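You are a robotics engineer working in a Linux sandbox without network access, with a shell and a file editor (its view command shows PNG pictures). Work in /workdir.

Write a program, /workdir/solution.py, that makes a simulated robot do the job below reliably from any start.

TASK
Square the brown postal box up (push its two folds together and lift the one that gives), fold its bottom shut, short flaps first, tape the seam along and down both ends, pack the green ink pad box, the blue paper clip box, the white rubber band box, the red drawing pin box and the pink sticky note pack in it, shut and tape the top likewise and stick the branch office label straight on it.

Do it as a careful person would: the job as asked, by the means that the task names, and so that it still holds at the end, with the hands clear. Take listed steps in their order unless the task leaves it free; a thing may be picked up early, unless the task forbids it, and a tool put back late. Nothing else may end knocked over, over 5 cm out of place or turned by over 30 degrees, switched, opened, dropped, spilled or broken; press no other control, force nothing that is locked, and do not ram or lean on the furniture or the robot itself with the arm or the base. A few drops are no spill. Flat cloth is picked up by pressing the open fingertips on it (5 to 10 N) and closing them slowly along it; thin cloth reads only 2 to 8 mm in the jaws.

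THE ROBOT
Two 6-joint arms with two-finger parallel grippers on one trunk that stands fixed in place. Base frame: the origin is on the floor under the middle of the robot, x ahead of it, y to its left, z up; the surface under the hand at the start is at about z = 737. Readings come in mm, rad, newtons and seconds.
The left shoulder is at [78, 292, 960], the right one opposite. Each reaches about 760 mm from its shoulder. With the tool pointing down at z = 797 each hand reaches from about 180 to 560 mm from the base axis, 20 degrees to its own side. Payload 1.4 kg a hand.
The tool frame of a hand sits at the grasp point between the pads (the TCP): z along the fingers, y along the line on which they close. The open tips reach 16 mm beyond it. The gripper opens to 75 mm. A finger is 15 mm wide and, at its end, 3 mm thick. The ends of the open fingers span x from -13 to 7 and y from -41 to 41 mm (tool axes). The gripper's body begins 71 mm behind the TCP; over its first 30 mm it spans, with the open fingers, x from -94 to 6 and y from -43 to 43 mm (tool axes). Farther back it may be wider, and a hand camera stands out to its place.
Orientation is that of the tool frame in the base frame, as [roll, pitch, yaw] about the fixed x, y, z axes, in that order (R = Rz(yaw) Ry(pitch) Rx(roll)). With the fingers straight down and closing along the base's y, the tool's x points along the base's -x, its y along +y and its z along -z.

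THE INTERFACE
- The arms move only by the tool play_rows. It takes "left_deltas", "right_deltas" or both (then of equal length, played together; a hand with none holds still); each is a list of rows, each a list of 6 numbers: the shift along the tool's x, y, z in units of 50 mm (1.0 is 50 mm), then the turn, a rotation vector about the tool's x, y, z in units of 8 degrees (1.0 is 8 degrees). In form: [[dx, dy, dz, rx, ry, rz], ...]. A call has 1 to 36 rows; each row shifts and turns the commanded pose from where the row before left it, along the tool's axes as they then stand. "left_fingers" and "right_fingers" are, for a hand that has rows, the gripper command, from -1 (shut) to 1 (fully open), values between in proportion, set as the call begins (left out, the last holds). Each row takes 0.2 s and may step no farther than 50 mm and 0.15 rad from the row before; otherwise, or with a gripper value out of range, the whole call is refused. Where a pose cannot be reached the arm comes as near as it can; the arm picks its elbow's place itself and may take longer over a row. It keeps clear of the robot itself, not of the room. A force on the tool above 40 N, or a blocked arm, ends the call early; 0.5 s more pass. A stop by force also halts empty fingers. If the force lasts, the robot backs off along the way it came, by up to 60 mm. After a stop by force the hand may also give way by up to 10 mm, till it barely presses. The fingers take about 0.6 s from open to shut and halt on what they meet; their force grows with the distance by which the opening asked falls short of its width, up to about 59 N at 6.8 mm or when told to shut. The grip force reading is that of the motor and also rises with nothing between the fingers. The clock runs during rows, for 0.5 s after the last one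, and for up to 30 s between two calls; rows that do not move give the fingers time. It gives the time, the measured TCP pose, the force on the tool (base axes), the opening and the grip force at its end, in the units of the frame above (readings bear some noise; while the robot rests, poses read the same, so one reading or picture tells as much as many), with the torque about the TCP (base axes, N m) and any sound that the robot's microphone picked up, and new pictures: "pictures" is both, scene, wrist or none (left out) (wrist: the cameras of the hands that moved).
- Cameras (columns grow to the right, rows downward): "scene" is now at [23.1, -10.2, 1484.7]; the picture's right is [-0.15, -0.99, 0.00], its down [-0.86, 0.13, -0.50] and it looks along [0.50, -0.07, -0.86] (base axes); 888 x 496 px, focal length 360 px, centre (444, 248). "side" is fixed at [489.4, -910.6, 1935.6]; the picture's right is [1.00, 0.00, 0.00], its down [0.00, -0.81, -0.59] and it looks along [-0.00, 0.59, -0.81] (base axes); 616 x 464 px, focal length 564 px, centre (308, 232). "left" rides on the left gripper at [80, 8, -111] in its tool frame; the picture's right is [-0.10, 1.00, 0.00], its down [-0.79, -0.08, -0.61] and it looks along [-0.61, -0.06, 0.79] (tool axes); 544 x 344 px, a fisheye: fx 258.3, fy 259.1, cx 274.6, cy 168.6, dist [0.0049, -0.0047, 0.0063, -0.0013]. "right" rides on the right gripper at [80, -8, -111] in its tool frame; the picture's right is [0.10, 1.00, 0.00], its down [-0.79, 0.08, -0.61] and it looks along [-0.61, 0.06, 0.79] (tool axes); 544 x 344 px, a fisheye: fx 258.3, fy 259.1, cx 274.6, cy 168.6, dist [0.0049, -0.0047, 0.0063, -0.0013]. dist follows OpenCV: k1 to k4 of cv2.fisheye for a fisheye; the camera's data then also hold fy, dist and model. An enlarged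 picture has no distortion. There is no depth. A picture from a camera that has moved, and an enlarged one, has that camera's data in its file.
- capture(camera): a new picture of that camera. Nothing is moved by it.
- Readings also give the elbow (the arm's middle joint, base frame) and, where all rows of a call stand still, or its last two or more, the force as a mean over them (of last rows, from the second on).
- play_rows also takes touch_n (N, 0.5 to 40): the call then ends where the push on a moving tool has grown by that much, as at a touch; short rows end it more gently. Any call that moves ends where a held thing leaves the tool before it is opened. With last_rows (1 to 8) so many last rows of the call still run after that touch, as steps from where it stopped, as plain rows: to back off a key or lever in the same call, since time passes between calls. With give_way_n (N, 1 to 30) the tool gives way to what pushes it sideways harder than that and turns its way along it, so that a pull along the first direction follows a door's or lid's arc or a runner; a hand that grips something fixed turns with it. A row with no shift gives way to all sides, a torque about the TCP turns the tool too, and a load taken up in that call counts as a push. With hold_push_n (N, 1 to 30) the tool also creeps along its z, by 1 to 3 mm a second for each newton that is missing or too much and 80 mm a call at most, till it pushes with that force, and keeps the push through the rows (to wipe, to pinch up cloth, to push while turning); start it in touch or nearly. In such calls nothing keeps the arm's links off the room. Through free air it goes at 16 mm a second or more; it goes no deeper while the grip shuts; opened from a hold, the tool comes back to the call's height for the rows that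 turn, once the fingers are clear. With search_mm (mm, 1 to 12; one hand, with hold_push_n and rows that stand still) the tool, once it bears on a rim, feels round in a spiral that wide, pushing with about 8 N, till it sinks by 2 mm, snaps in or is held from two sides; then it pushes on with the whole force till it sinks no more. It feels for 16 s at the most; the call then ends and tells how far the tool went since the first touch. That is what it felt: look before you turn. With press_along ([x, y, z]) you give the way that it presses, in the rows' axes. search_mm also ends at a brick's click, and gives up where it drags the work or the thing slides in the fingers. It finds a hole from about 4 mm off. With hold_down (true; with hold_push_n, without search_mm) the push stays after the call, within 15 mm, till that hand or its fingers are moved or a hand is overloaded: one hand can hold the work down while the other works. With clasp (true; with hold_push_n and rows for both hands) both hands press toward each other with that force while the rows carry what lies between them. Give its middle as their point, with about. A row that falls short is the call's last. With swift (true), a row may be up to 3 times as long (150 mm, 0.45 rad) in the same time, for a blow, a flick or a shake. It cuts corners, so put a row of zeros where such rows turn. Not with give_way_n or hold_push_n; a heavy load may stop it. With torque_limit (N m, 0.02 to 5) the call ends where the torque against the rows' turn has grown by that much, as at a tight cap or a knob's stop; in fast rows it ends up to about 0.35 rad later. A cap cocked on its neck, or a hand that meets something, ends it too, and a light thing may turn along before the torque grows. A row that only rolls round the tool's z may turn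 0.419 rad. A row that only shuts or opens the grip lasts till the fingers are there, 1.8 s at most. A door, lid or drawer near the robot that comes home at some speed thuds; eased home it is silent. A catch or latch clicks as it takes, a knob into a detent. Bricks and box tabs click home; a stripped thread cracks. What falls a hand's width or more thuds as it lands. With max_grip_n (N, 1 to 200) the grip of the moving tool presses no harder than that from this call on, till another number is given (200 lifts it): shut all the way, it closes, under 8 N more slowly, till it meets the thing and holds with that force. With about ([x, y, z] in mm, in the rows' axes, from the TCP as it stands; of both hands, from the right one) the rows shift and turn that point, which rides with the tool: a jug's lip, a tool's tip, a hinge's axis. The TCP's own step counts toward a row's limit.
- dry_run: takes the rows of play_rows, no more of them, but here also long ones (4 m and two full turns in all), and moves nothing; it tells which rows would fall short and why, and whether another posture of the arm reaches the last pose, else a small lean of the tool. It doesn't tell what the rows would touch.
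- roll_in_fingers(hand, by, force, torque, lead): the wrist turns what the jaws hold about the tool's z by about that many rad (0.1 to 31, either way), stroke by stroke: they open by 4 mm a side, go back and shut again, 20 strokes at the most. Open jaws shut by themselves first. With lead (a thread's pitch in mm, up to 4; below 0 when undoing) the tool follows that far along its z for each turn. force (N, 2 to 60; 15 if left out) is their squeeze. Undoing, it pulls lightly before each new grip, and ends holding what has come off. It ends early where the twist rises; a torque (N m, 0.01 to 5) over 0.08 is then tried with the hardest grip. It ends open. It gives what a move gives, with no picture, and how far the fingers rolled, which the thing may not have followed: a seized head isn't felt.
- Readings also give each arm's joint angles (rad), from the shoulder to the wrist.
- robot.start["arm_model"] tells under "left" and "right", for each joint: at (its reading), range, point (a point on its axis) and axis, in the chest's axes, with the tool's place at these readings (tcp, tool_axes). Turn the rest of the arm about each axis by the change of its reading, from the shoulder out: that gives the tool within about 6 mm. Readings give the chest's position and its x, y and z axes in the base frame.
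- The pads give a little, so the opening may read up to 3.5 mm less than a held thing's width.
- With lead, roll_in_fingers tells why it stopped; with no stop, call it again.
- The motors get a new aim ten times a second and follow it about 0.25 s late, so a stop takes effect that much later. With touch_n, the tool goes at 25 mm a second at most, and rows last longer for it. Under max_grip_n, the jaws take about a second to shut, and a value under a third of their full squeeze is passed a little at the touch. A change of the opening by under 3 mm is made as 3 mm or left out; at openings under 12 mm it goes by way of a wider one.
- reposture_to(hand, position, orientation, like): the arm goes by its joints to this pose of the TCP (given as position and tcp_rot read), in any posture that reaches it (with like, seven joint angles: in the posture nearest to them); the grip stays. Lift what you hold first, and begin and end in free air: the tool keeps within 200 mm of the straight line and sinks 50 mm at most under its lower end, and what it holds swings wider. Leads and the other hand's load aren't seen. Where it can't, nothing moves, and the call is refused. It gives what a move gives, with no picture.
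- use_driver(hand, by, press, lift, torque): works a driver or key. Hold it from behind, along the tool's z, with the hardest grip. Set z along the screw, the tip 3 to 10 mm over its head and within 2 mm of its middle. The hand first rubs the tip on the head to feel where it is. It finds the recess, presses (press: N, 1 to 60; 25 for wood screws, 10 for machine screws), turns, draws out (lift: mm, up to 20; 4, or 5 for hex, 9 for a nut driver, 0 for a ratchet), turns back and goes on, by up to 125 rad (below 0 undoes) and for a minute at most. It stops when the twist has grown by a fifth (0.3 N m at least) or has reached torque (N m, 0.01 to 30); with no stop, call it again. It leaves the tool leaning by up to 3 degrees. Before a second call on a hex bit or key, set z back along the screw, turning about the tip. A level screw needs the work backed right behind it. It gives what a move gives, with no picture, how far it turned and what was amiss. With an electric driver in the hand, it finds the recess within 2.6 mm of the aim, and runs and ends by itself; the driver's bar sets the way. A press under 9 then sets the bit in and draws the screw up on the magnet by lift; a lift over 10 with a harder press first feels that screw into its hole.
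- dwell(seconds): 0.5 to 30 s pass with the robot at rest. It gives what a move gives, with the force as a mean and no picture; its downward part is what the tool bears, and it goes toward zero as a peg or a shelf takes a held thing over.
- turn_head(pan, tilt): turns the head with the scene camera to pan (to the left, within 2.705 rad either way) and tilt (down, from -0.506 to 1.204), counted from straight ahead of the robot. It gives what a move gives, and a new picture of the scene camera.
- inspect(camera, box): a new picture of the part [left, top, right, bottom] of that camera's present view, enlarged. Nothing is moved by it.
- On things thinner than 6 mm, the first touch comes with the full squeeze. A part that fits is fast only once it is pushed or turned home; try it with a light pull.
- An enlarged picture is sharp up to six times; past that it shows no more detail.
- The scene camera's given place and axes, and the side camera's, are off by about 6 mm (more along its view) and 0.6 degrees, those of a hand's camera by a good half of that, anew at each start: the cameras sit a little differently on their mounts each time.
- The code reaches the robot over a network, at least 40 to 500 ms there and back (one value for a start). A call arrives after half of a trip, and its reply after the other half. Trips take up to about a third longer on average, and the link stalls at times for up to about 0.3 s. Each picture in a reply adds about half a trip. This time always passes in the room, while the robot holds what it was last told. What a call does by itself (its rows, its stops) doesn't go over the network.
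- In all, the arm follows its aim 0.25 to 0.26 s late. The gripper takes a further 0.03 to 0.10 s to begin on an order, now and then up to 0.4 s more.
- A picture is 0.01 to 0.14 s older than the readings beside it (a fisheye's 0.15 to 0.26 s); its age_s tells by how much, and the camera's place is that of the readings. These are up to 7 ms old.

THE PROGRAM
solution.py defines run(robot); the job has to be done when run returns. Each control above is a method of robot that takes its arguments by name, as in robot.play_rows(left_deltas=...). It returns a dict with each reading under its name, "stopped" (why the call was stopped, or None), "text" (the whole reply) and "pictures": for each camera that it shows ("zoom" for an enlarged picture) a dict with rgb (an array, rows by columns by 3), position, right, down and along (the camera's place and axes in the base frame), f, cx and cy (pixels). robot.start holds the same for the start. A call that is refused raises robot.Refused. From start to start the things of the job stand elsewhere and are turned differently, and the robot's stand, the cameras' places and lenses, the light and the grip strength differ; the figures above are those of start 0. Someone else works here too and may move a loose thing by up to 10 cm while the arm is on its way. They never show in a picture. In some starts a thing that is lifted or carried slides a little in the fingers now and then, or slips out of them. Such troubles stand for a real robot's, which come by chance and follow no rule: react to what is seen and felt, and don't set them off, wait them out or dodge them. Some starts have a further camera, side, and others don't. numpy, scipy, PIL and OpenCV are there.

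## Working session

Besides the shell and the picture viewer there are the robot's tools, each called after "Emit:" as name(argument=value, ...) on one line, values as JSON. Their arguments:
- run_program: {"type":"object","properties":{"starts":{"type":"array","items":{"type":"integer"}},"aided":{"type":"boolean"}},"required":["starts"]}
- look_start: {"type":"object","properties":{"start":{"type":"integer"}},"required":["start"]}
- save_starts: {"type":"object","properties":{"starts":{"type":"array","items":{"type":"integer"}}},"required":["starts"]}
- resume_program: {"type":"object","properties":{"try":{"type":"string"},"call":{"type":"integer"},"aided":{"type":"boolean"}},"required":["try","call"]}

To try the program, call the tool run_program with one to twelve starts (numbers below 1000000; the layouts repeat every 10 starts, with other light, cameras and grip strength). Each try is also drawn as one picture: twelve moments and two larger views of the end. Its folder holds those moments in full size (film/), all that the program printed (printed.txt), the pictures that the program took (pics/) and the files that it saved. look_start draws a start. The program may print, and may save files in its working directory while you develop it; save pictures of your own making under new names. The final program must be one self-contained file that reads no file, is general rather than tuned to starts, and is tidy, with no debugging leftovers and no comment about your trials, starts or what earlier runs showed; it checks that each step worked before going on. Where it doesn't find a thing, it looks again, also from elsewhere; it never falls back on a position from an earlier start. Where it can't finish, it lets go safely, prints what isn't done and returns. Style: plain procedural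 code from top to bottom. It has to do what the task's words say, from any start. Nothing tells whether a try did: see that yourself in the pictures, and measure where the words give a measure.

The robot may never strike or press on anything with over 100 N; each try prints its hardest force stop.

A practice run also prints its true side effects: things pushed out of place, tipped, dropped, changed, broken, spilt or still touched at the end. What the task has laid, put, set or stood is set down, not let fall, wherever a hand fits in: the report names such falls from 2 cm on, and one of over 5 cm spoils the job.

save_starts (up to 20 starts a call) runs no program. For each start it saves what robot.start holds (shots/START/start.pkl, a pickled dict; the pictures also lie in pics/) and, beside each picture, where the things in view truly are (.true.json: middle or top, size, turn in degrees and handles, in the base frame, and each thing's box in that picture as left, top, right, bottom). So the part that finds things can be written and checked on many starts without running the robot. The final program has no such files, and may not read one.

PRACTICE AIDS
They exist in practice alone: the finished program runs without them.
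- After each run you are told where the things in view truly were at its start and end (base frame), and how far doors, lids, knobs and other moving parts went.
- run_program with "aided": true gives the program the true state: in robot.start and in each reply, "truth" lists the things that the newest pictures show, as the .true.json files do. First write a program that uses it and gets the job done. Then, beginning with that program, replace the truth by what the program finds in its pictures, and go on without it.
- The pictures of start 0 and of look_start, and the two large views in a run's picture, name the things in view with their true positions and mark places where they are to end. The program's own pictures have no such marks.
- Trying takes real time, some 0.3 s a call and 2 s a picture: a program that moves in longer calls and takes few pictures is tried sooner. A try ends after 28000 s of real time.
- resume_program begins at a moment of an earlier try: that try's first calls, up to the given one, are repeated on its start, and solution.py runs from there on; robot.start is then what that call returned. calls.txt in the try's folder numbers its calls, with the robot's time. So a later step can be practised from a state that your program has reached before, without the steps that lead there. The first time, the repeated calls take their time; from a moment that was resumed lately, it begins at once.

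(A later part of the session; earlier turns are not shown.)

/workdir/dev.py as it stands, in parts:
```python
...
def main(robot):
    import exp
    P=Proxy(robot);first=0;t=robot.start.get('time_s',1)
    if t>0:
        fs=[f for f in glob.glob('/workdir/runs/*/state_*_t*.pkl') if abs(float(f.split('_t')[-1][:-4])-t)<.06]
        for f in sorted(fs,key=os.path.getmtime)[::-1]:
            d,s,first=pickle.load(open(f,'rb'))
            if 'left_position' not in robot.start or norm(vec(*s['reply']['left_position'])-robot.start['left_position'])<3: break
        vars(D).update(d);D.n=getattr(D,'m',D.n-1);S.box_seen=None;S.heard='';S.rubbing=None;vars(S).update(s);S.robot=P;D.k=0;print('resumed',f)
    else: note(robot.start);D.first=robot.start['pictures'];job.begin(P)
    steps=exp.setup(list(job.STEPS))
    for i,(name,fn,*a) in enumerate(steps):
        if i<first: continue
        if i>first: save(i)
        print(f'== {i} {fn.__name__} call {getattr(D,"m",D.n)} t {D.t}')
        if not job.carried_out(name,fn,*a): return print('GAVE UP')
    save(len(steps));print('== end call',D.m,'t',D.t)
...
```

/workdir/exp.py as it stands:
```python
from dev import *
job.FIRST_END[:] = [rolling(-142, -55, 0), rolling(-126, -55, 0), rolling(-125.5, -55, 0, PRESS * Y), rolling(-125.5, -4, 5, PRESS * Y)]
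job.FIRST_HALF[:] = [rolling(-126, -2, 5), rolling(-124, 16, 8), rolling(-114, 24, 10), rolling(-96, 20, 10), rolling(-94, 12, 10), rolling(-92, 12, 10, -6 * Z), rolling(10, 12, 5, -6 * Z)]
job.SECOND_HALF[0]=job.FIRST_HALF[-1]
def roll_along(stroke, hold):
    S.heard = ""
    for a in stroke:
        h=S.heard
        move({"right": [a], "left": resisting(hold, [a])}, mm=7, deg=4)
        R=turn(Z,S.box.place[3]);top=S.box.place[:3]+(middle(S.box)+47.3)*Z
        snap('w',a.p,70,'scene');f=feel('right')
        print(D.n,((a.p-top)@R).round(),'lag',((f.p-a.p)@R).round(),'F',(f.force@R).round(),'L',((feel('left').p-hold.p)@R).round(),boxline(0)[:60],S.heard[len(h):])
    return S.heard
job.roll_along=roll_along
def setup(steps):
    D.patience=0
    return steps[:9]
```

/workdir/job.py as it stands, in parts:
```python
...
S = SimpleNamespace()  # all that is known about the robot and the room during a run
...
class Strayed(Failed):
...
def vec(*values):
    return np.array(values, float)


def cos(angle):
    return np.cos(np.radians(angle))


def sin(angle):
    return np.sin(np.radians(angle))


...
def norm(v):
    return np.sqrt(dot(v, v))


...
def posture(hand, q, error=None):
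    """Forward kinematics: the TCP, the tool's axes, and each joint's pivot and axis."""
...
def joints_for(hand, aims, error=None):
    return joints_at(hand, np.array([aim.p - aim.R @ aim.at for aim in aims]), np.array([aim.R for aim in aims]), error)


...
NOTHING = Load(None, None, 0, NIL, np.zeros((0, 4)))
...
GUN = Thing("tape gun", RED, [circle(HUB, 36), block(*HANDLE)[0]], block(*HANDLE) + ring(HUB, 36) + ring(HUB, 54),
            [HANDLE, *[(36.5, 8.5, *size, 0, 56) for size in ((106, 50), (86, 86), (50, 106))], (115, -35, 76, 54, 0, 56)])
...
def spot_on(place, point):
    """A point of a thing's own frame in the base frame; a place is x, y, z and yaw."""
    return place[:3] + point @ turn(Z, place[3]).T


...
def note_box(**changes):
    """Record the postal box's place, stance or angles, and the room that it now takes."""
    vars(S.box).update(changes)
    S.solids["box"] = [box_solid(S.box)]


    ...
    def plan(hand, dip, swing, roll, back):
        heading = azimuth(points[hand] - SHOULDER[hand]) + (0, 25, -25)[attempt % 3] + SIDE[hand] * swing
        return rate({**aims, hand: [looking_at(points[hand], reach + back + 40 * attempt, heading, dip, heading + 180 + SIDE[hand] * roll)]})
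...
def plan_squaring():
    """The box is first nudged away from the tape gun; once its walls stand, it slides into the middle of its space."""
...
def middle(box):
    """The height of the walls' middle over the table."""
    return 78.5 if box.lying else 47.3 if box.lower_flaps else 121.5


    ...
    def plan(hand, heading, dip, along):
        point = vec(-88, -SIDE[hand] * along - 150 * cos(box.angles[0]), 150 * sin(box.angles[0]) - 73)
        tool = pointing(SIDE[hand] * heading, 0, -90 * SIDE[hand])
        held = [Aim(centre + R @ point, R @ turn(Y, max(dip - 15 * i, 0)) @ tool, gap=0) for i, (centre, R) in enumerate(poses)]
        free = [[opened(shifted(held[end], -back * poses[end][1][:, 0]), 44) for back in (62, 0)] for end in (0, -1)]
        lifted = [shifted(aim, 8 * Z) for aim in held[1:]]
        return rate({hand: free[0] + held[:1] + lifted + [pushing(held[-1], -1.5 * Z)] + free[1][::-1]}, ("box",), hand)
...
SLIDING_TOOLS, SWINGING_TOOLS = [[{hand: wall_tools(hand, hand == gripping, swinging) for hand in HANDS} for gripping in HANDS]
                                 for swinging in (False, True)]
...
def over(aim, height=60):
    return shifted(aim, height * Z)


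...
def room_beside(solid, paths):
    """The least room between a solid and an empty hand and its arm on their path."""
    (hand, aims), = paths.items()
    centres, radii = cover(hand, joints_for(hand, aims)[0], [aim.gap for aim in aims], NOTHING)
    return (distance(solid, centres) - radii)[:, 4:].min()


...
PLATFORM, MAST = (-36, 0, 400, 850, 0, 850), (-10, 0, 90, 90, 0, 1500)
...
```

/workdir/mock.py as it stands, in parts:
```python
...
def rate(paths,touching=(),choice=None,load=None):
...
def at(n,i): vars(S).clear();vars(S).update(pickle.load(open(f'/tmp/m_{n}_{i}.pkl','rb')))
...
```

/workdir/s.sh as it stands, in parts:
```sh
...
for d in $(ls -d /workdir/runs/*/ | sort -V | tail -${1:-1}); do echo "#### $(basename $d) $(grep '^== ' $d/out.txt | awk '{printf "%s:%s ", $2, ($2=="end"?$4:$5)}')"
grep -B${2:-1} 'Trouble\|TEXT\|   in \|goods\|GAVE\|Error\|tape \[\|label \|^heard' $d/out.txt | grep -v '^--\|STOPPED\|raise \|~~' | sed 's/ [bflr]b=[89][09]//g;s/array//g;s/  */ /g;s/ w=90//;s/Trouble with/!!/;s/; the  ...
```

View /workdir/v/a.png

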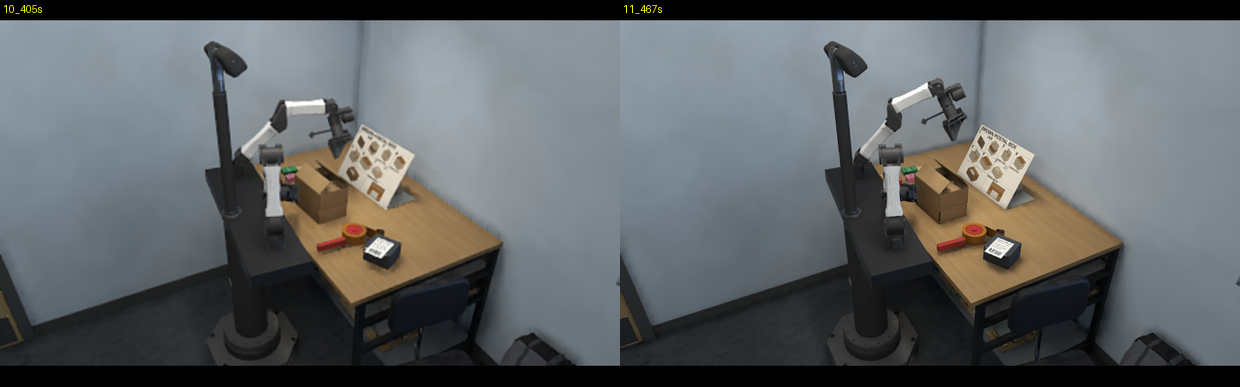

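```bash
cd /workdir && ./ed <<'EOF'
sub('90','PLATFORM, MAST = (-36, 0, 400, 850, 0, 850), (-10, 0, 90, 90, 0, 1500)','PLATFORM, MAST = (-36, 0, 432, 880, 0, 866), (-10, 0, 120, 120, 0, 1500)  # with the margin that the robot itself insists on')
sub('70','''    plan = rate({"right": aims + [over(aim) for aim in aims]}, (GUN.name, "table"), grip, NOTHING)
    return plan._replace(ease=min(plan.ease, room_beside(S.solids["robot"][0], plan.paths) - 15))''','''    return rate({"right": aims + [over(aim) for aim in aims]}, (GUN.name, "table"), grip, NOTHING)''')
sub('90','for back in ((2,) if len(way) < 3 else (0, 0.7, 2))]','for back in sorted((0, 0.7, 2), reverse=len(way) < 3)]')
sub('90','''None, "", None''','''None, "", None
    S.random = np.random.default_rng(0)''')
sub('62','random, leaders, eases = np.random.default_rng(0), [','random, leaders, eases = S.random, [')
sub('30','''    random = np.random.default_rng(0)
    routes = [[start, end]]''','''    random, routes = S.random, [[start, end]]''')
sub('62','width, force=10, opening=0)','width, force=7, opening=0)')
sub('62','spin, 230, 7, 44)','spin, 230, opening=44)')
sub('62','''    arc = [vec(-95, 0, 180)] + [vec(130 * sin(angle) - 78.5, 0, 130 * cos(angle)) for angle in (-8, 8, 22, 35, 48, 60)]''','''    arc = [vec(-105, 0, 190)] + [vec(143 * sin(angle) - 78.5, 0, 143 * cos(angle)) for angle in (-8, 8, 22, 36, 50, 63)]''')
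sub('62','vec(-35, 0, middle(box) - 22)','vec(-50, 0, middle(box) - 22)')
sub('62','tools, 0, 227) for tools in SWINGING_TOOLS','tools, 0, 227, 9) for tools in SWINGING_TOOLS')
EOF
sed -i "s/S.rubbing=None;vars/S.rubbing=None;S.random=np.random.default_rng(0);vars/" dev.py; grep -n "rubbing" mock.py off.py | cut -c1-200; cat src/60_square.py
```

```text
mock.py:39:    T=truth(n);vars(S).clear();S.table=T['green ink pad box']['centre'][2]-19;S.place={};S.box_seen=0;S.heard='';S.rubbing=None;S.reply=1;L=LAY[n];M.was={h:75 for h in HANDS}
# ---------------------------------------------------------------- squaring the box up

def approach(plan_for, leeway=RIGID):
    """Take the hands to where a plan for the box begins, following the box if it has been moved meanwhile."""
    expected = np.inf
    for _ in range(4):
        look_at_box(leeway)
        paths, confirmed = feasible(plan_for()).paths, norm(S.box.place - expected) < 6
        views, expected = look_from(starts(paths)), S.box.place
        stays = fit_box(views + [close_up("scene", S.solids["box"][0].centre, 240)], RIGID) and norm(S.box.place - expected) < 14
        if stays or confirmed:
            note_box(place=expected)
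            return paths
    raise Failed("the postal box does not stay in its place")


def fold_tool(hand, lean, tilt):
    """Fingers leaning away from the robot and tilted toward the box, so that one corner of their tips leads."""
    return turn(Y, -lean) @ turn(X, SIDE[hand] * tilt) @ pointing(0, 90, SIDE[hand] * 15)


def shearing(hand, lean, angle, shift):
    """A hand's aim on its fold, in the lying box's frame, with the walls at this angle and the box shifted."""
    along, onward = sin(angle) * Z - cos(angle) * Y, cos(angle) * Z + sin(angle) * Y
    force = onward * np.interp(angle, (S.box.angles[0], S.box.angles[0] + 18, 112, 135), (0, 4.2, 4.2, 8))
    force -= along * np.interp(angle, (10, 35, 50, 80), (18, 14, 11, 8))
    if hand == "left":
        lift = np.clip((angle - 65) / 15, 0, 1)  # the fingertip would stick if it slid on the table
        point, tilt, force = vec(0, 110, 9 * lift), 30, -force * Y - 2 * (1 - lift) * Z
    else:
        point, tilt = -110 * Y + 150 * along, np.interp(angle, (10, 90), (17, 42))
    return Aim(point + vec(-20, 0, 3.5) + shift, fold_tool(hand, lean, tilt), force, vec(7, SIDE[hand] * 3.5, 16), 0)


def plan_squaring():
    """The box is first nudged away from the tape gun; once its walls stand, it slides into the middle of its space."""
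    rest = S.box.angles[0]
    angles = [rest, rest + 8, rest + 18, *np.linspace(max(35, rest + 20), 80, 4), 98, 112, 126, 140]
    nudge = np.clip(50 - room_round(spot_on(S.box.place, vec(20, -260, 20)[None]), ("box",)), 0, 15) * Y

    def leaning(hand, lean, slide):
        aims = [shearing(hand, lean, angle, slide if angle > 90 else nudge) for angle in angles if hand == "right" or angle < 100]
        hover = shifted(aims[0], vec(0, 5, 40)) if hand == "left" else shifted(aims[0], vec(0, -9, 40) - nudge)._replace(R=fold_tool(hand, lean, 6))
        plan = rate(paths_on(S.box.place, {hand: [hover] + aims}), ("box", "table", GUN.name))
        return plan._replace(ease=min(plan.ease, rate(plan.paths, ("box", "table")).ease + 6))  # a finger may graze the heavy gun

    def slid(slide):
        return both(lambda hand: easiest((leaning(hand, lean, slide) for lean in (15, 22, 28, 34, 40, 45)), enough=4))
    return easiest(map(slid, (vec(0, -75, 0), vec(0, -100, 0), vec(-20, -120, 0))), enough=4)


def span():
    """How far apart the two hands' working points truly are."""
    return norm(feel("left").p - feel("right").p)


def feel_table(hovers):
    """Touch the table under hovering hands. Returns by how much each hand finds it higher than it was seen."""
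    floors = {hand: shifted(aim, (S.table + 7 * abs(aim.R[2, 1]) - aim.p[2]) * Z) for hand, aim in hovers.items()}
    move({hand: [shifted(aim, 16 * Z)] for hand, aim in floors.items()}, mm=12)
    settle(*floors)
    move({hand: [aim, pushing(aim, -4 * Z)] for hand, aim in floors.items()}, mm=6, rest=2)
    rise = {hand: feel(hand).p[2] - aim.p[2] for hand, aim in floors.items()}
    print("   rise", np.array(list(rise.values())))  # DEV
    if abs(rise["left"]) > 7:
        move({hand: [aim] for hand, aim in hovers.items()})
        raise Failed("the table is not where it was seen")
    return {hand: np.clip(rise.get(hand, rise["left"]), rise["left"] - 2.5, rise["left"] + 1.5) for hand in HANDS}


def folds_give(paths, offset):
    """Push the folds together and lift the right one. The walls rise only if the fingertip bears right in its crease."""
    contact = {"left": paths["left"][1], "right": paths["right"][1]._replace(p=paths["right"][1].p + offset * Z)}
    beside = shifted(paths["right"][0], (contact["right"].p - paths["right"][0].p) * Z)
    move({"left": [shifted(contact["left"], 2 * Z), pushing(contact["left"], -3 * Z)], "right": [beside]}, mm=8)
    settle("right", within=0.6)
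    move({"right": [shifted(contact["right"], NIL), pushing(contact["right"], 6 * unit(contact["right"].force))]}, mm=4)
    print("   offset", offset, "span %.1f" % span(), feel("right").p - contact["right"].p, feel("left").p - contact["left"].p)  # DEV
    if abs(span() - norm(contact["left"].p - contact["right"].p)) < 9:
        move({hand: [contact[hand]] + aims[2:5] for hand, aims in paths.items()}, mm=8)
        height = min(feel("right").p[2] - contact["left"].p[2], 150)
        diagonal = np.hypot(220 + np.sqrt(150**2 - height**2), height)
        print("   height %.1f diagonal %.1f span %.1f" % (height, diagonal, span()), feel("right").p - S.arm["right"].aim.p, feel("right").force)  # DEV
        if height > 60 and abs(span() - diagonal) < height**2 / 1000:
            return True
        move({hand: aims[3:1:-1] for hand, aims in paths.items()}, mm=12)
    move({hand: [shifted(contact[hand], NIL), aims[0]] for hand, aims in paths.items()}, mm=12)
    return False


def fold_past_square(paths):
    """The card springs back, so the walls are taken well past square before they are let go."""
    left, right = paths["left"][-1], paths["right"]
    trace("35")  # DEV
    move(part(paths, 5, 8), mm=14); trace("80")  # DEV
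    move(part(paths, 8, 9), mm=14); trace("98")  # DEV
    note_box(place=S.box.place + np.r_[(left.p - paths["left"][1].p)[:2], 0, 0], angles=90 * WALLS)
    move({"left": [shifted(left, turn(Z, S.box.place[3]) @ vec(0, y, z)) for y, z in ((10, 5), (70, 55), (130, 95))]}, rest=0)
    trace("alone")  # DEV
    move({"right": right[9:]}, mm=14, rest=2)
    trace("over")  # DEV
    easing = zip(right[:6:-1], (3, 0, 3, 15, 40), (6, 4, 2, 0, 0))
    move({"right": [pushing(shifted(aim, rise * Z), -press * Z) for aim, rise, press in easing]}, mm=12)


def square_up():
    for offset, vigour in ((0.7, 1), (-0.8, 1.1), (2.2, 1.1), (0.7, 1.25), (-2.3, 1.2), (3.7, 1.2), (0, 1.3), (1.5, 1.3)):
        paths = approach(plan_squaring, min(S.box.angles[0] - 2, 5) * WALLS)
        rise = feel_table(starts(paths) if S.box.angles[0] < 6 else {"left": paths["left"][0]})
        paths = {hand: [pushing(shifted(aim, rise[hand] * Z), vigour * aim.force) for aim in aims] for hand, aims in paths.items()}
        S.table += (rise["left"] + rise["right"]) / 2
        try:
            if folds_give(paths, offset):
                fold_past_square(paths)
        except Failed as mishap:
            recover("pushing the folds together", mishap)
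        note_box(angles=60 * WALLS)
        look_at_box(58 * WALLS)
        if S.box.angles[0] > 65:
            return
    raise Failed("the flat box did not open")
```

```bash
cd /workdir && f(){ sed -n '/== 1 /,/== 2/p' runs/098_start$1/out.txt | sed 's/ [bflr]b=[89][09]//g;s/  */ /g;s/; the commanded.*//' | grep -v 'moved \[ *-\?[0-6] *-\?[0-6] *-\?[0-3]\] q 0.[234]' | cut -c1-150; }; f 17 | head -14; echo; f 11; echo; f 14
```

```text
== 1 square_up call 14 t 53.1
 rise [-0.8 2.4]
 offset 0.7 span 353.1 [ 1. 22. 7.8] [1. 4.2 0.5]
 box [468 35 -17 3 0 0 0 0] moved [ 9 18 -2] q 0.25 30 true [ 1.8 -2.3 1.8] yaw-0.2 w=2
 rise [-1.2 0.5]
 offset -0.8 span 355.0 [ 5.7 20.6 8.7] [1.4 6. 0.4]
 ease 4
 rise [2.5 1. ]
 offset 2.2 span 346.4 [ 7. 21.2 10.3] [-1.8 -1.1 -0.4]
 ease 5
 rise [-1.2 -0.8]
 offset 0.7 span 365.2 [-2.7 5.1 1.2] [-3.2 0.2 -1.1]
 height 146.6 diagonal 291.2 span 298.9 [35.3 52.9 60.3] [ 2.1 7.3 -7.5]
73 35 [ -1.5 -70.1 8.7] yaw+10.4 TILT4 w=99 | l[-22 -19 -2]F[ -3 -12 2] r[35 53 60]F[ 2 7 -8] 

== 1 square_up call 14 t 52.0
 ease 0
 rise [ 0.9 12.8]
 offset 0.7 span 331.8 [-23.2 36.8 8.9] [-1.8 4.3 0.5]
 ease -0
 box [528 186 24 3 0 0 0 0] moved [-1 1 0] q 0.19 33 true [ 6.8 -4.4 0.4] yaw+0.4 w=2
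 rise [-0.8 3.5]
 offset -0.8 span 333.2 [-25.8 36.1 7. ] [-2.8 5.9 0.5]
 ease 3
 box [530 190 23 3 0 0 0 0] moved [-1 1 0] q 0.18 48 true [ 6.8 -3.9 0.5] yaw+0.4 w=2
 rise [-0.6 -0.9]
 offset 2.2 span 331.6 [-25.8 36.6 6.4] [-3.9 3.9 0.5]
 ease 4
 box [529 191 23 2 0 0 0 0] moved [-2 0 0] q 0.19 63 true [ 7.1 -4.3 1.2] yaw+0.3 w=2
 rise [ 0.2 -0.2]
 offset 0.7 span 362.9 [-5. 8.2 2.6] [-1.6 2. 0.3]
 height 75.3 diagonal 357.8 span 353.5 [-10.2 -3.6 -10.3] [-6.8 16.2 -3.8]
75 35 [ 4.9 -0.7 1. ] yaw-2.9 w=32 | l[ 0 3 -2]F[ 7 -16 -1] r[-10 -4 -10]F[-7 16 -4] 
77 80 [ 1.3 -18.4 7. ] yaw-2.6 TILT3 w=101 | l[ 4 -9 0]F[ 0 -4 2] r[-31 31 6]F[ 0 1 -7] 
79 98 [ -10.4 -122.5 7.1] yaw+2.5 TILT3 w=101 | l[-6 2 0]F[ 3 -6 -4] r[-3 8 5]F[ -1 2 -11] 
80 STOPPED stopped in row 3 (left hand): the force on the tool passed its limit at 40 N (the readings are from after the stop)
Trouble with pushing the folds together: stopped in row 3 (left hand): the force on the tool passed its limit at 40 N (the readings are from after the
81 in fold_past_square move play
82 trouble [9.6 1.6 0.8] yaw+2.4 w=100 | 
 box [559 82 24 47 0 0 0 0] moved [-1 10 1] q 0.24 86 true [ 3.9 -3.9 1. ] yaw+0.3 w=47
 ease -1
 rise [-0.6]
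 offset -2.3 span 341.4 [-1.9 -1. -7.3] [-5.1 2.4 0.2]
 height 150.0 diagonal 266.3 span 255.7 [-38.3 42.6 15.2] [-0.8 1.3 -7. ]
100 35 [ 1.9 -12.2 4.7] yaw-2.2 TILT2 w=99 | l[ -1 -20 1]F[ 1 -2 5] r[-38 43 15]F[-1 1 -7] 
102 80 [ 3.3 -15.7 6.4] yaw-3.2 TILT3 w=102 | l[ 6 -22 -1]F[-1 1 5] r[-32 22 5]F[ 1 3 -7] 
104 98 [ 10. -115.7 9.2] yaw-0.9 TILT4 w=121 | l[ 2 -5 -4]F[ 1 -3 -1] r[-10 15 -4]F[-1 0 -9] 
106 alone [ 6.5 -27.2 1.1] yaw-0.7 w=126 | r[-26 22 -18]F[ 0 -2 -7] 
108 over [28.9 -2.4 0.7] yaw+0.8 w=135 | r[ 5 -19 15]F[ 3 6 -19] 
 box [618 22 24 88 0 0 0 0] moved [22 22 0] q 0.22 111 true [ 4.6 -4.2 1.5] yaw+0.3 w=88
== 2 stand_up call 110 t 262.1

== 1 square_up call 14 t 51.8
 box [540 245 10 2 0 0 0 0] moved [0 0 0] q 0.14 18 true [ 2.5 -3.5 2. ] yaw-0.0 w=2
 rise [1. 0.1]
 offset 0.7 span 337.4 [-14.7 35.6 12.3] [-0.4 4.4 0.3]
 box [541 247 9 3 0 0 0 0] moved [ 0 -1 0] q 0.15 33 true [ 2.4 -2. 1.5] yaw+0.1 w=2
 rise [ 0.3 -1. ]
 offset -0.8 span 340.3 [-17. 33.1 10.1] [-3.9 4.9 0.4]
 box [542 252 8 3 0 0 0 0] moved [-1 0 0] q 0.14 48 true [ 2.2 -2.4 1.9] yaw-0.0 w=2
 rise [0.7 0.2]
 offset 2.2 span 340.6 [-13.5 34.3 12.8] [1.5 6. 0.4]
 box [542 253 8 3 0 0 0 0] moved [ 0 -1 0] q 0.15 63 true [ 2.4 -2.8 1.4] yaw+0.0 w=2
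 rise [ 0.3 -0.6]
 offset 0.7 span 339.8 [-14.3 32.7 12.6] [-1. 3.5 0.1]
 box [542 254 8 3 0 0 0 0] moved [ 0 -1 0] q 0.15 78 true [ 2.5 -2.2 1.6] yaw+0.1 w=2
 rise [ 0.4 -0.4]
 offset -2.3 span 365.4 [-8.7 9.4 2. ] [-3.2 5.7 0.3]
89 STOPPED stopped in row 12 (left hand): the force on the tool passed its limit at 40 N (the readings are from after the stop)
Trouble with pushing the folds together: stopped in row 12 (left hand): the force on the tool passed its limit at 40 N (the readings are from after th
89 in folds_give move play
90 trouble [5.9 6.5 1.9] yaw-3.3 w=3 | 
 box [541 271 1 3 0 0 0 0] moved [-1 16 -7] q 0.25 94 true [-0.6 -6.5 4.8] yaw+0.3 TILT2 w=2
 ease 3
 box [541 270 1 3 0 0 0 0] moved [ 0 -1 0] q 0.13 96 true [ 2.2 -2.5 1.5] yaw-0.1 w=2
 rise [ 0.1 -0.3]
 offset 3.7 span 364.8 [-8.3 7.5 -8.9] [-3.4 2.4 0.5]
 height 121.9 diagonal 330.7 span 206.3 [-41.2 83.2 36.3] [-0.5 0.3 0.8]
 box [523 222 -6 80 0 0 0 0] moved [-17 -49 -7] q 0.27 111 true [ 3.4 -6.2 1.6] yaw-1.5 w=79
== 2 stand_up call 110 t 262.9
```

```bash
cd /workdir && sed -i "s/S.rubbing=None;S.reply=1/S.rubbing=None;S.random=np.random.default_rng(0);S.reply=1/" mock.py && cat > t.py <<'EOF'
from mock import *
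SG=np.array(list(itertools.product((-1,1),repeat=6)))*FRICTION/SOFTNESS
def phantom(hand,aim):
    q=joints_for(hand,[aim])[0][0];a=posture(hand,q);J=np.c_[np.cross(a.axes,a.p-a.pivots)/1000,a.axes]
    F=np.linalg.solve(J,SG.T).T[:,:3];return '%d/%d'%(norm(F).max(),norm(F-aim.force).max()),q
for n in range(10):
    at(n,1);p=plan_squaring();print(n,'%.0f'%p.ease,end=' ')
    for h in HANDS: print(h[0],[phantom(h,a)[0] for a in p.paths[h][1:9:7]],phantom(h,p.paths[h][1])[1].round().astype(int),end=' ')
    print()
EOF
python3 t.py 2>&1 | grep -v "^==\|^ *$" | tr -d "'"; for d in runs/09[038]_*; do echo $(basename $d) $(sed -n '/== 1 /,/== 2/p' $d/out.txt | grep -E "offset|height|STOPPED" | sed 's/ offset \([-0-9.]*\) span \([0-9]*\).*/o\1:\2/;s/ height \([0-9]*\).*span \([0-9]*\).*/H\1:\2/;s/.*STOPPED.*/STOP/'); done; sed -n '/== 1 /,/== 2/p' runs/098_start17/out.txt | sed 's/  */ /g' | sed -n '/^73/,$p' | head -8 | cut -c1-140
```

```text
0 5 l [10/22, 10/11] [  8  45 106  16  60  14] r [9/23, 10/15] [  1  27 133   4  76  25] 
1 -0 l [10/23, 10/12] [-12  40 113   6  64  29] r [17/28, 52/55] [16 67 63  9 66  8] 
2 7 l [10/23, 10/11] [-23  37 117  17  58   5] r [15/26, 20/23] [25 58 70 35 76 26] 
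3 10 l [15/28, 13/14] [-8 59 72 47 57 -8] r [10/25, 10/15] [ 21  35 114  10  84  47] 
4 4 l [13/26, 12/13] [-21  58  80  34  58   2] r [15/26, 20/22] [25 61 73 10 82 28] 
5 11 l [10/23, 9/11] [-11  32 133   2  59  11] r [10/23, 11/14] [ 18  37 114  11  76  26] 
6 13 l [10/23, 10/12] [  8  40 115   5  63  27] r [10/22, 11/15] [  1  40 106  20  73  13] 
7 7 l [12/25, 12/13] [ 8 55 85 29 58  7] r [9/23, 10/15] [  3  28 133   0  78  32] 
8 4 l [18/29, 16/17] [11 67 60 44 58  4] r [9/24, 10/15] [ -1  26 135   0  79  34] 
9 4 l [12/23, 12/14] [15 51 93 16 63 27] r [10/23, 11/16] [ -8  40 107  20  72  11] 
090_start3
093_start3 o0.7:365 H113:337
093_start6 o0.7:364 H93:347
098_start10 o0.7:364 H98:345
098_start11 o0.7:331 o-0.8:333 o2.2:331 o0.7:362 H75:353 STOP o-2.3:341 H150:255
098_start12 o0.7:340 o-0.8:363 H83:350
098_start14 o0.7:337 o-0.8:340 o2.2:340 o0.7:339 o-2.3:365 STOP o3.7:364 H121:206
098_start15 o0.7:348 o-0.8:363 H112:336
098_start17 o0.7:353 o-0.8:355 o2.2:346 o0.7:365 H146:298
098_start18 o0.7:367 H101:346
098_start19 o0.7:365 H93:348
73 35 [ -1.5 -70.1 8.7] yaw+10.4 TILT4 w=99 | l[-22 -19 -2]F[ -3 -12 2] r[35 53 60]F[ 2 7 -8] 
75 80 [ -1.7 -66.3 0.1] yaw+10.2 w=112 | l[-35 -39 7]F[1 2 1] r[-8 17 -3]F[ 1 0 -6] 
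77 98 [ 0.7 -76.9 0. ] yaw+10.0 w=100 | l[-7 2 3]F[ 0 -6 -5] r[1 6 3]F[ 0 0 -8] 
79 alone [ 0.8 -2. 0. ] yaw+10.0 w=100 | r[1 6 3]F[ 0 0 -9] 
81 over [ 1.3 89.1 -0. ] yaw+2.5 w=79 | r[-29 -31 -33]F[ 2 5 -15] 
 box [481 63 -11 56 0 0 0 0] moved [33 93 6] q 0.27 84 true [ 1.6 -0.8 1.2] yaw-0.3 w=55
 ease -6
Trouble with squaring the box up: the arms have no room or reach for the next move.
```

```bash
cd /workdir && sed -n 1,60p mock.py | cut -c1-260; ls runs/098_start17/state*
```

```text
"""kinematic mock of the whole job on the true layouts: python3 mock.py [-v] layouts..."""
from off import *
import json,io
V='-v' in sys.argv
def truth(n):
    T={}
    for m in(n,n+10,n+20,n+30):
        for f in glob.glob(f'/workdir/shots/{m}/pics/*.true.json'):
            j=json.load(open(f))
            for t in (j if isinstance(j,list) else j['things']): T.setdefault(t['name'].replace('brown postal box ',''),t)
    return T
LAY={0:(417,-60,-99,359,-502,-75),1:(568,119,-65,605,-331,-74),2:(469,143,-76,580,-300,-52),3:(478,71,-102,406,-366,-100),4:(556,168,-80,691,-254,-83),5:(402,53,-83,471,-401,-57),6:(457,-46,-87,492,-503,-90),7:(441,-59,-105,344,-509,-75),8:(458,-89,-111,320,-4
M=SimpleNamespace()
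def why(covers):
    r={'arms':between(*covers['left'],*covers['right']).min()}
    for h,(c,ra) in covers.items():
        r[h[0]+'self']=between(c[:,:10],ra[:10],c[:,14:],ra[14:]).min()
        for n in S.solids:
            k=slice(4,23) if n=='box' or n in M.touch else slice(4,None)
            for so in S.solids[n]:
                if n=='box' and M.nobox: continue
                r[h[0]+':'+n[:6]]=min(r.get(h[0]+':'+n[:6],99),(distance(so,c[:,k])-ra[k]).min())
    return r
def play(paths,**o):
    S.heard+='rip';M.rows+=max(map(len,paths.values()))+3.5;M.calls+=1;S.reply=[];cov={}
    for h in HANDS:
        a=paths.get(h,[S.arm[h].aim]);q,m=joints_for(h,a);cov[h]=cover(h,q,[x.gap for x in a])
        i=m.argmin();j=np.minimum(q[i]-JOINT_MIN,JOINT_MAX-q[i]);k=h[0]+(f'q{j.argmin()+1}' if j.min()<=m[i] else 'reach');M.r[k]=min(M.r.get(k,99),m[i])
        S.arm[h].q,S.arm[h].aim=q[-1],a[-1]
        if a[-1].gap is not None: M.was[h]=S.arm[h].gap or M.was[h];S.arm[h].gap=a[-1].gap
    for k,v in why(cov).items(): M.r[k]=min(M.r.get(k,99),v)
job.play=play;job.settle=lambda *a,**k:None;job.feel=lambda h,at=None:S.arm[h].aim;job.close_up=lambda *a:None
job.look_from=lambda g:(job.travel({**{h:resting(h) for h in HANDS if not S.arm[h].load},**g}),[])[1];job.fit_box=lambda v,l,*a:(l[0]>50 and note_box(angles=90*WALLS),True)[1];job.find=lambda t,*a,**k:S.place[t.name]
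off_fit=job.fit;job.fit=lambda v,s,g,*a:Fit(g,1,1);D.trace=False;job.gap=lambda h:3 if M.was[h] in(44,36) else 21.8 if h=='right' else M.was[h]-20
for name in ('bare_stretches','check_tape','check_packed','check_label','check_feeder'): setattr(job,name,lambda *a,**k:None)
job.line_up=lambda *h:[x['right'] for x in h]
job.whiteness=lambda *a:1
def setup(n):
    T=truth(n);vars(S).clear();S.table=T['green ink pad box']['centre'][2]-19;S.place={};S.box_seen=0;S.heard='';S.rubbing=None;S.random=np.random.default_rng(0);S.reply=1;L=LAY[n];M.was={h:75 for h in HANDS}
    S.solids={"robot": solids_of([PLATFORM, MAST], np.zeros(4))}
    S.arm={h:SimpleNamespace(error=USUAL_ERROR,load=None,gap=75,heading=np.zeros(6),q=vec(*SURVEY[-1])) for h in HANDS}
    for h in HANDS: p=posture(h,S.arm[h].q);S.arm[h].aim=Aim(p.p,p.R,at=NIL)
    for g in GOODS: t=T[g.name];job.note(g,vec(*t['centre'][:2],S.table+8,wrap(t['yaw']+90,180)))
    G={0:(357,-327,-9),1:(577,-171,13),4:(603,-110,15),6:(447,-336,2),8:(382,-359,-10),9:(448,-388,-5)}.get(n,(*spot_on(vec(*L[:2],0,L[2]+90),vec(0,-280,0))[:2],L[2]+90));t=T.get('red tape gun',dict(centre=G,yaw=G[2]));job.note(GUN,vec(*t['centre'][:2],S.table
    c=vec(*L[:2],S.table,L[2]+90);S.box=SimpleNamespace(place=np.r_[spot_on(c,75*Y),c[3]],lying=True,lower_flaps=0,angles=2*WALLS);note_box();note_homes()
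    g=np.array([S.place[x.name] for x in GOODS]);S.solids['wall']=solids_of([(0,410,2000,400,-500,1000)],g.mean(0))
    S.solids['card']=solids_of([(300,0,200,460,0,100),(340,0,200,460,0,200),(380,0,200,460,0,290)],c)
class E(float):
    def __repr__(s): return '%d%s'%(max(s,-99),s.why)
    def __add__(s,o): return mk(float(s)+o,s.why)
def mk(v,w): e=E(v);e.why=w;return e
_rate=job.rate
def rate(paths,touching=(),choice=None,load=None):
    P=_rate(paths,touching,choice,load);r={};cov={}
    for h,a in paths.items():
        q,m=joints_for(h,a);i=m.argmin();j=np.minimum(q[i]-JOINT_MIN,JOINT_MAX-q[i]);k=j.argmin()
        r[h[0]+(f'q{k+1}'+'-+'[int(q[i,k]>(JOINT_MIN+JOINT_MAX)[k]/2)] if j.min()<=m[i] else 'reach')+f'@{i}']=m[i]-1
        if P.ease<-15 and m.min()<-15: break
        cov[h]=c,ra=cover(h,q,[x.gap for x in a],load if h=='right' else None)
        def put(n,v): r[f'{h[0]}:{n}@{v.argmin()}']=v.min()
runs/098_start17/state_01_14_t53.1.pkl
```

```bash
cd /workdir && sed -i "s/^job.line_up=.*/job.line_up=lambda :[[[aim_on(S.box.place+vec(0,0,middle(S.box)+47.3,0),a) for a in l] for l in h] for h in (FIRST_HALF,SECOND_HALF)]/" mock.py && cat > t.py <<'EOF'
from mock import *
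at(7,1);print(S.box.place)
for n in range(10):
  at(n,1);p0=S.box.place.copy();print(n,end=': ')
  for dx,dy,dyaw in ((0,0,0),(20,50,4),(0,-70,0),(30,-40,10)):
    note_box(place=np.r_[spot_on(p0,vec(dx,dy,0)),p0[3]+dyaw],angles=56*WALLS);print(repr(plan_squaring().ease),end=' ')
  print()
EOF
python3 t.py 2>&1 | grep -v "^==\|^ *$"
```

```text
[460.4  13.4 730.  -15. ]
0: 11l:pin@1 -7l:pin@3 28l:table@1 22l:pin@1 
1: 4rreach@8 -13rreach@7 -10rq3-@8 -50rreach@8 
2: 7l:pin@1 -11l:pin@1 5rreach@0 5rreach@8 
3: 10l:pin@1 -5l:whi@7 28l:table@1 18l:pin@1 
4: 4rreach@11 -4l:whi@1 15rreach@0 -10rq3-@3 
5: 12l:pin@1 2l:pin@1 28l:table@1 28l:pin@1 
6: 18l:gre@1 -6l:gre@1 28l:table@1 13rreach@8 
7: 11l:pin@1 -3l:whi@1 28l:table@1 22l:whi@1 
8: 4l:whi@1 -11l:whi@7 23lreach@0 18l:pin@1 
9: 14l:pin@1 1l:red@1 28l:table@1 13rreach@8 
```

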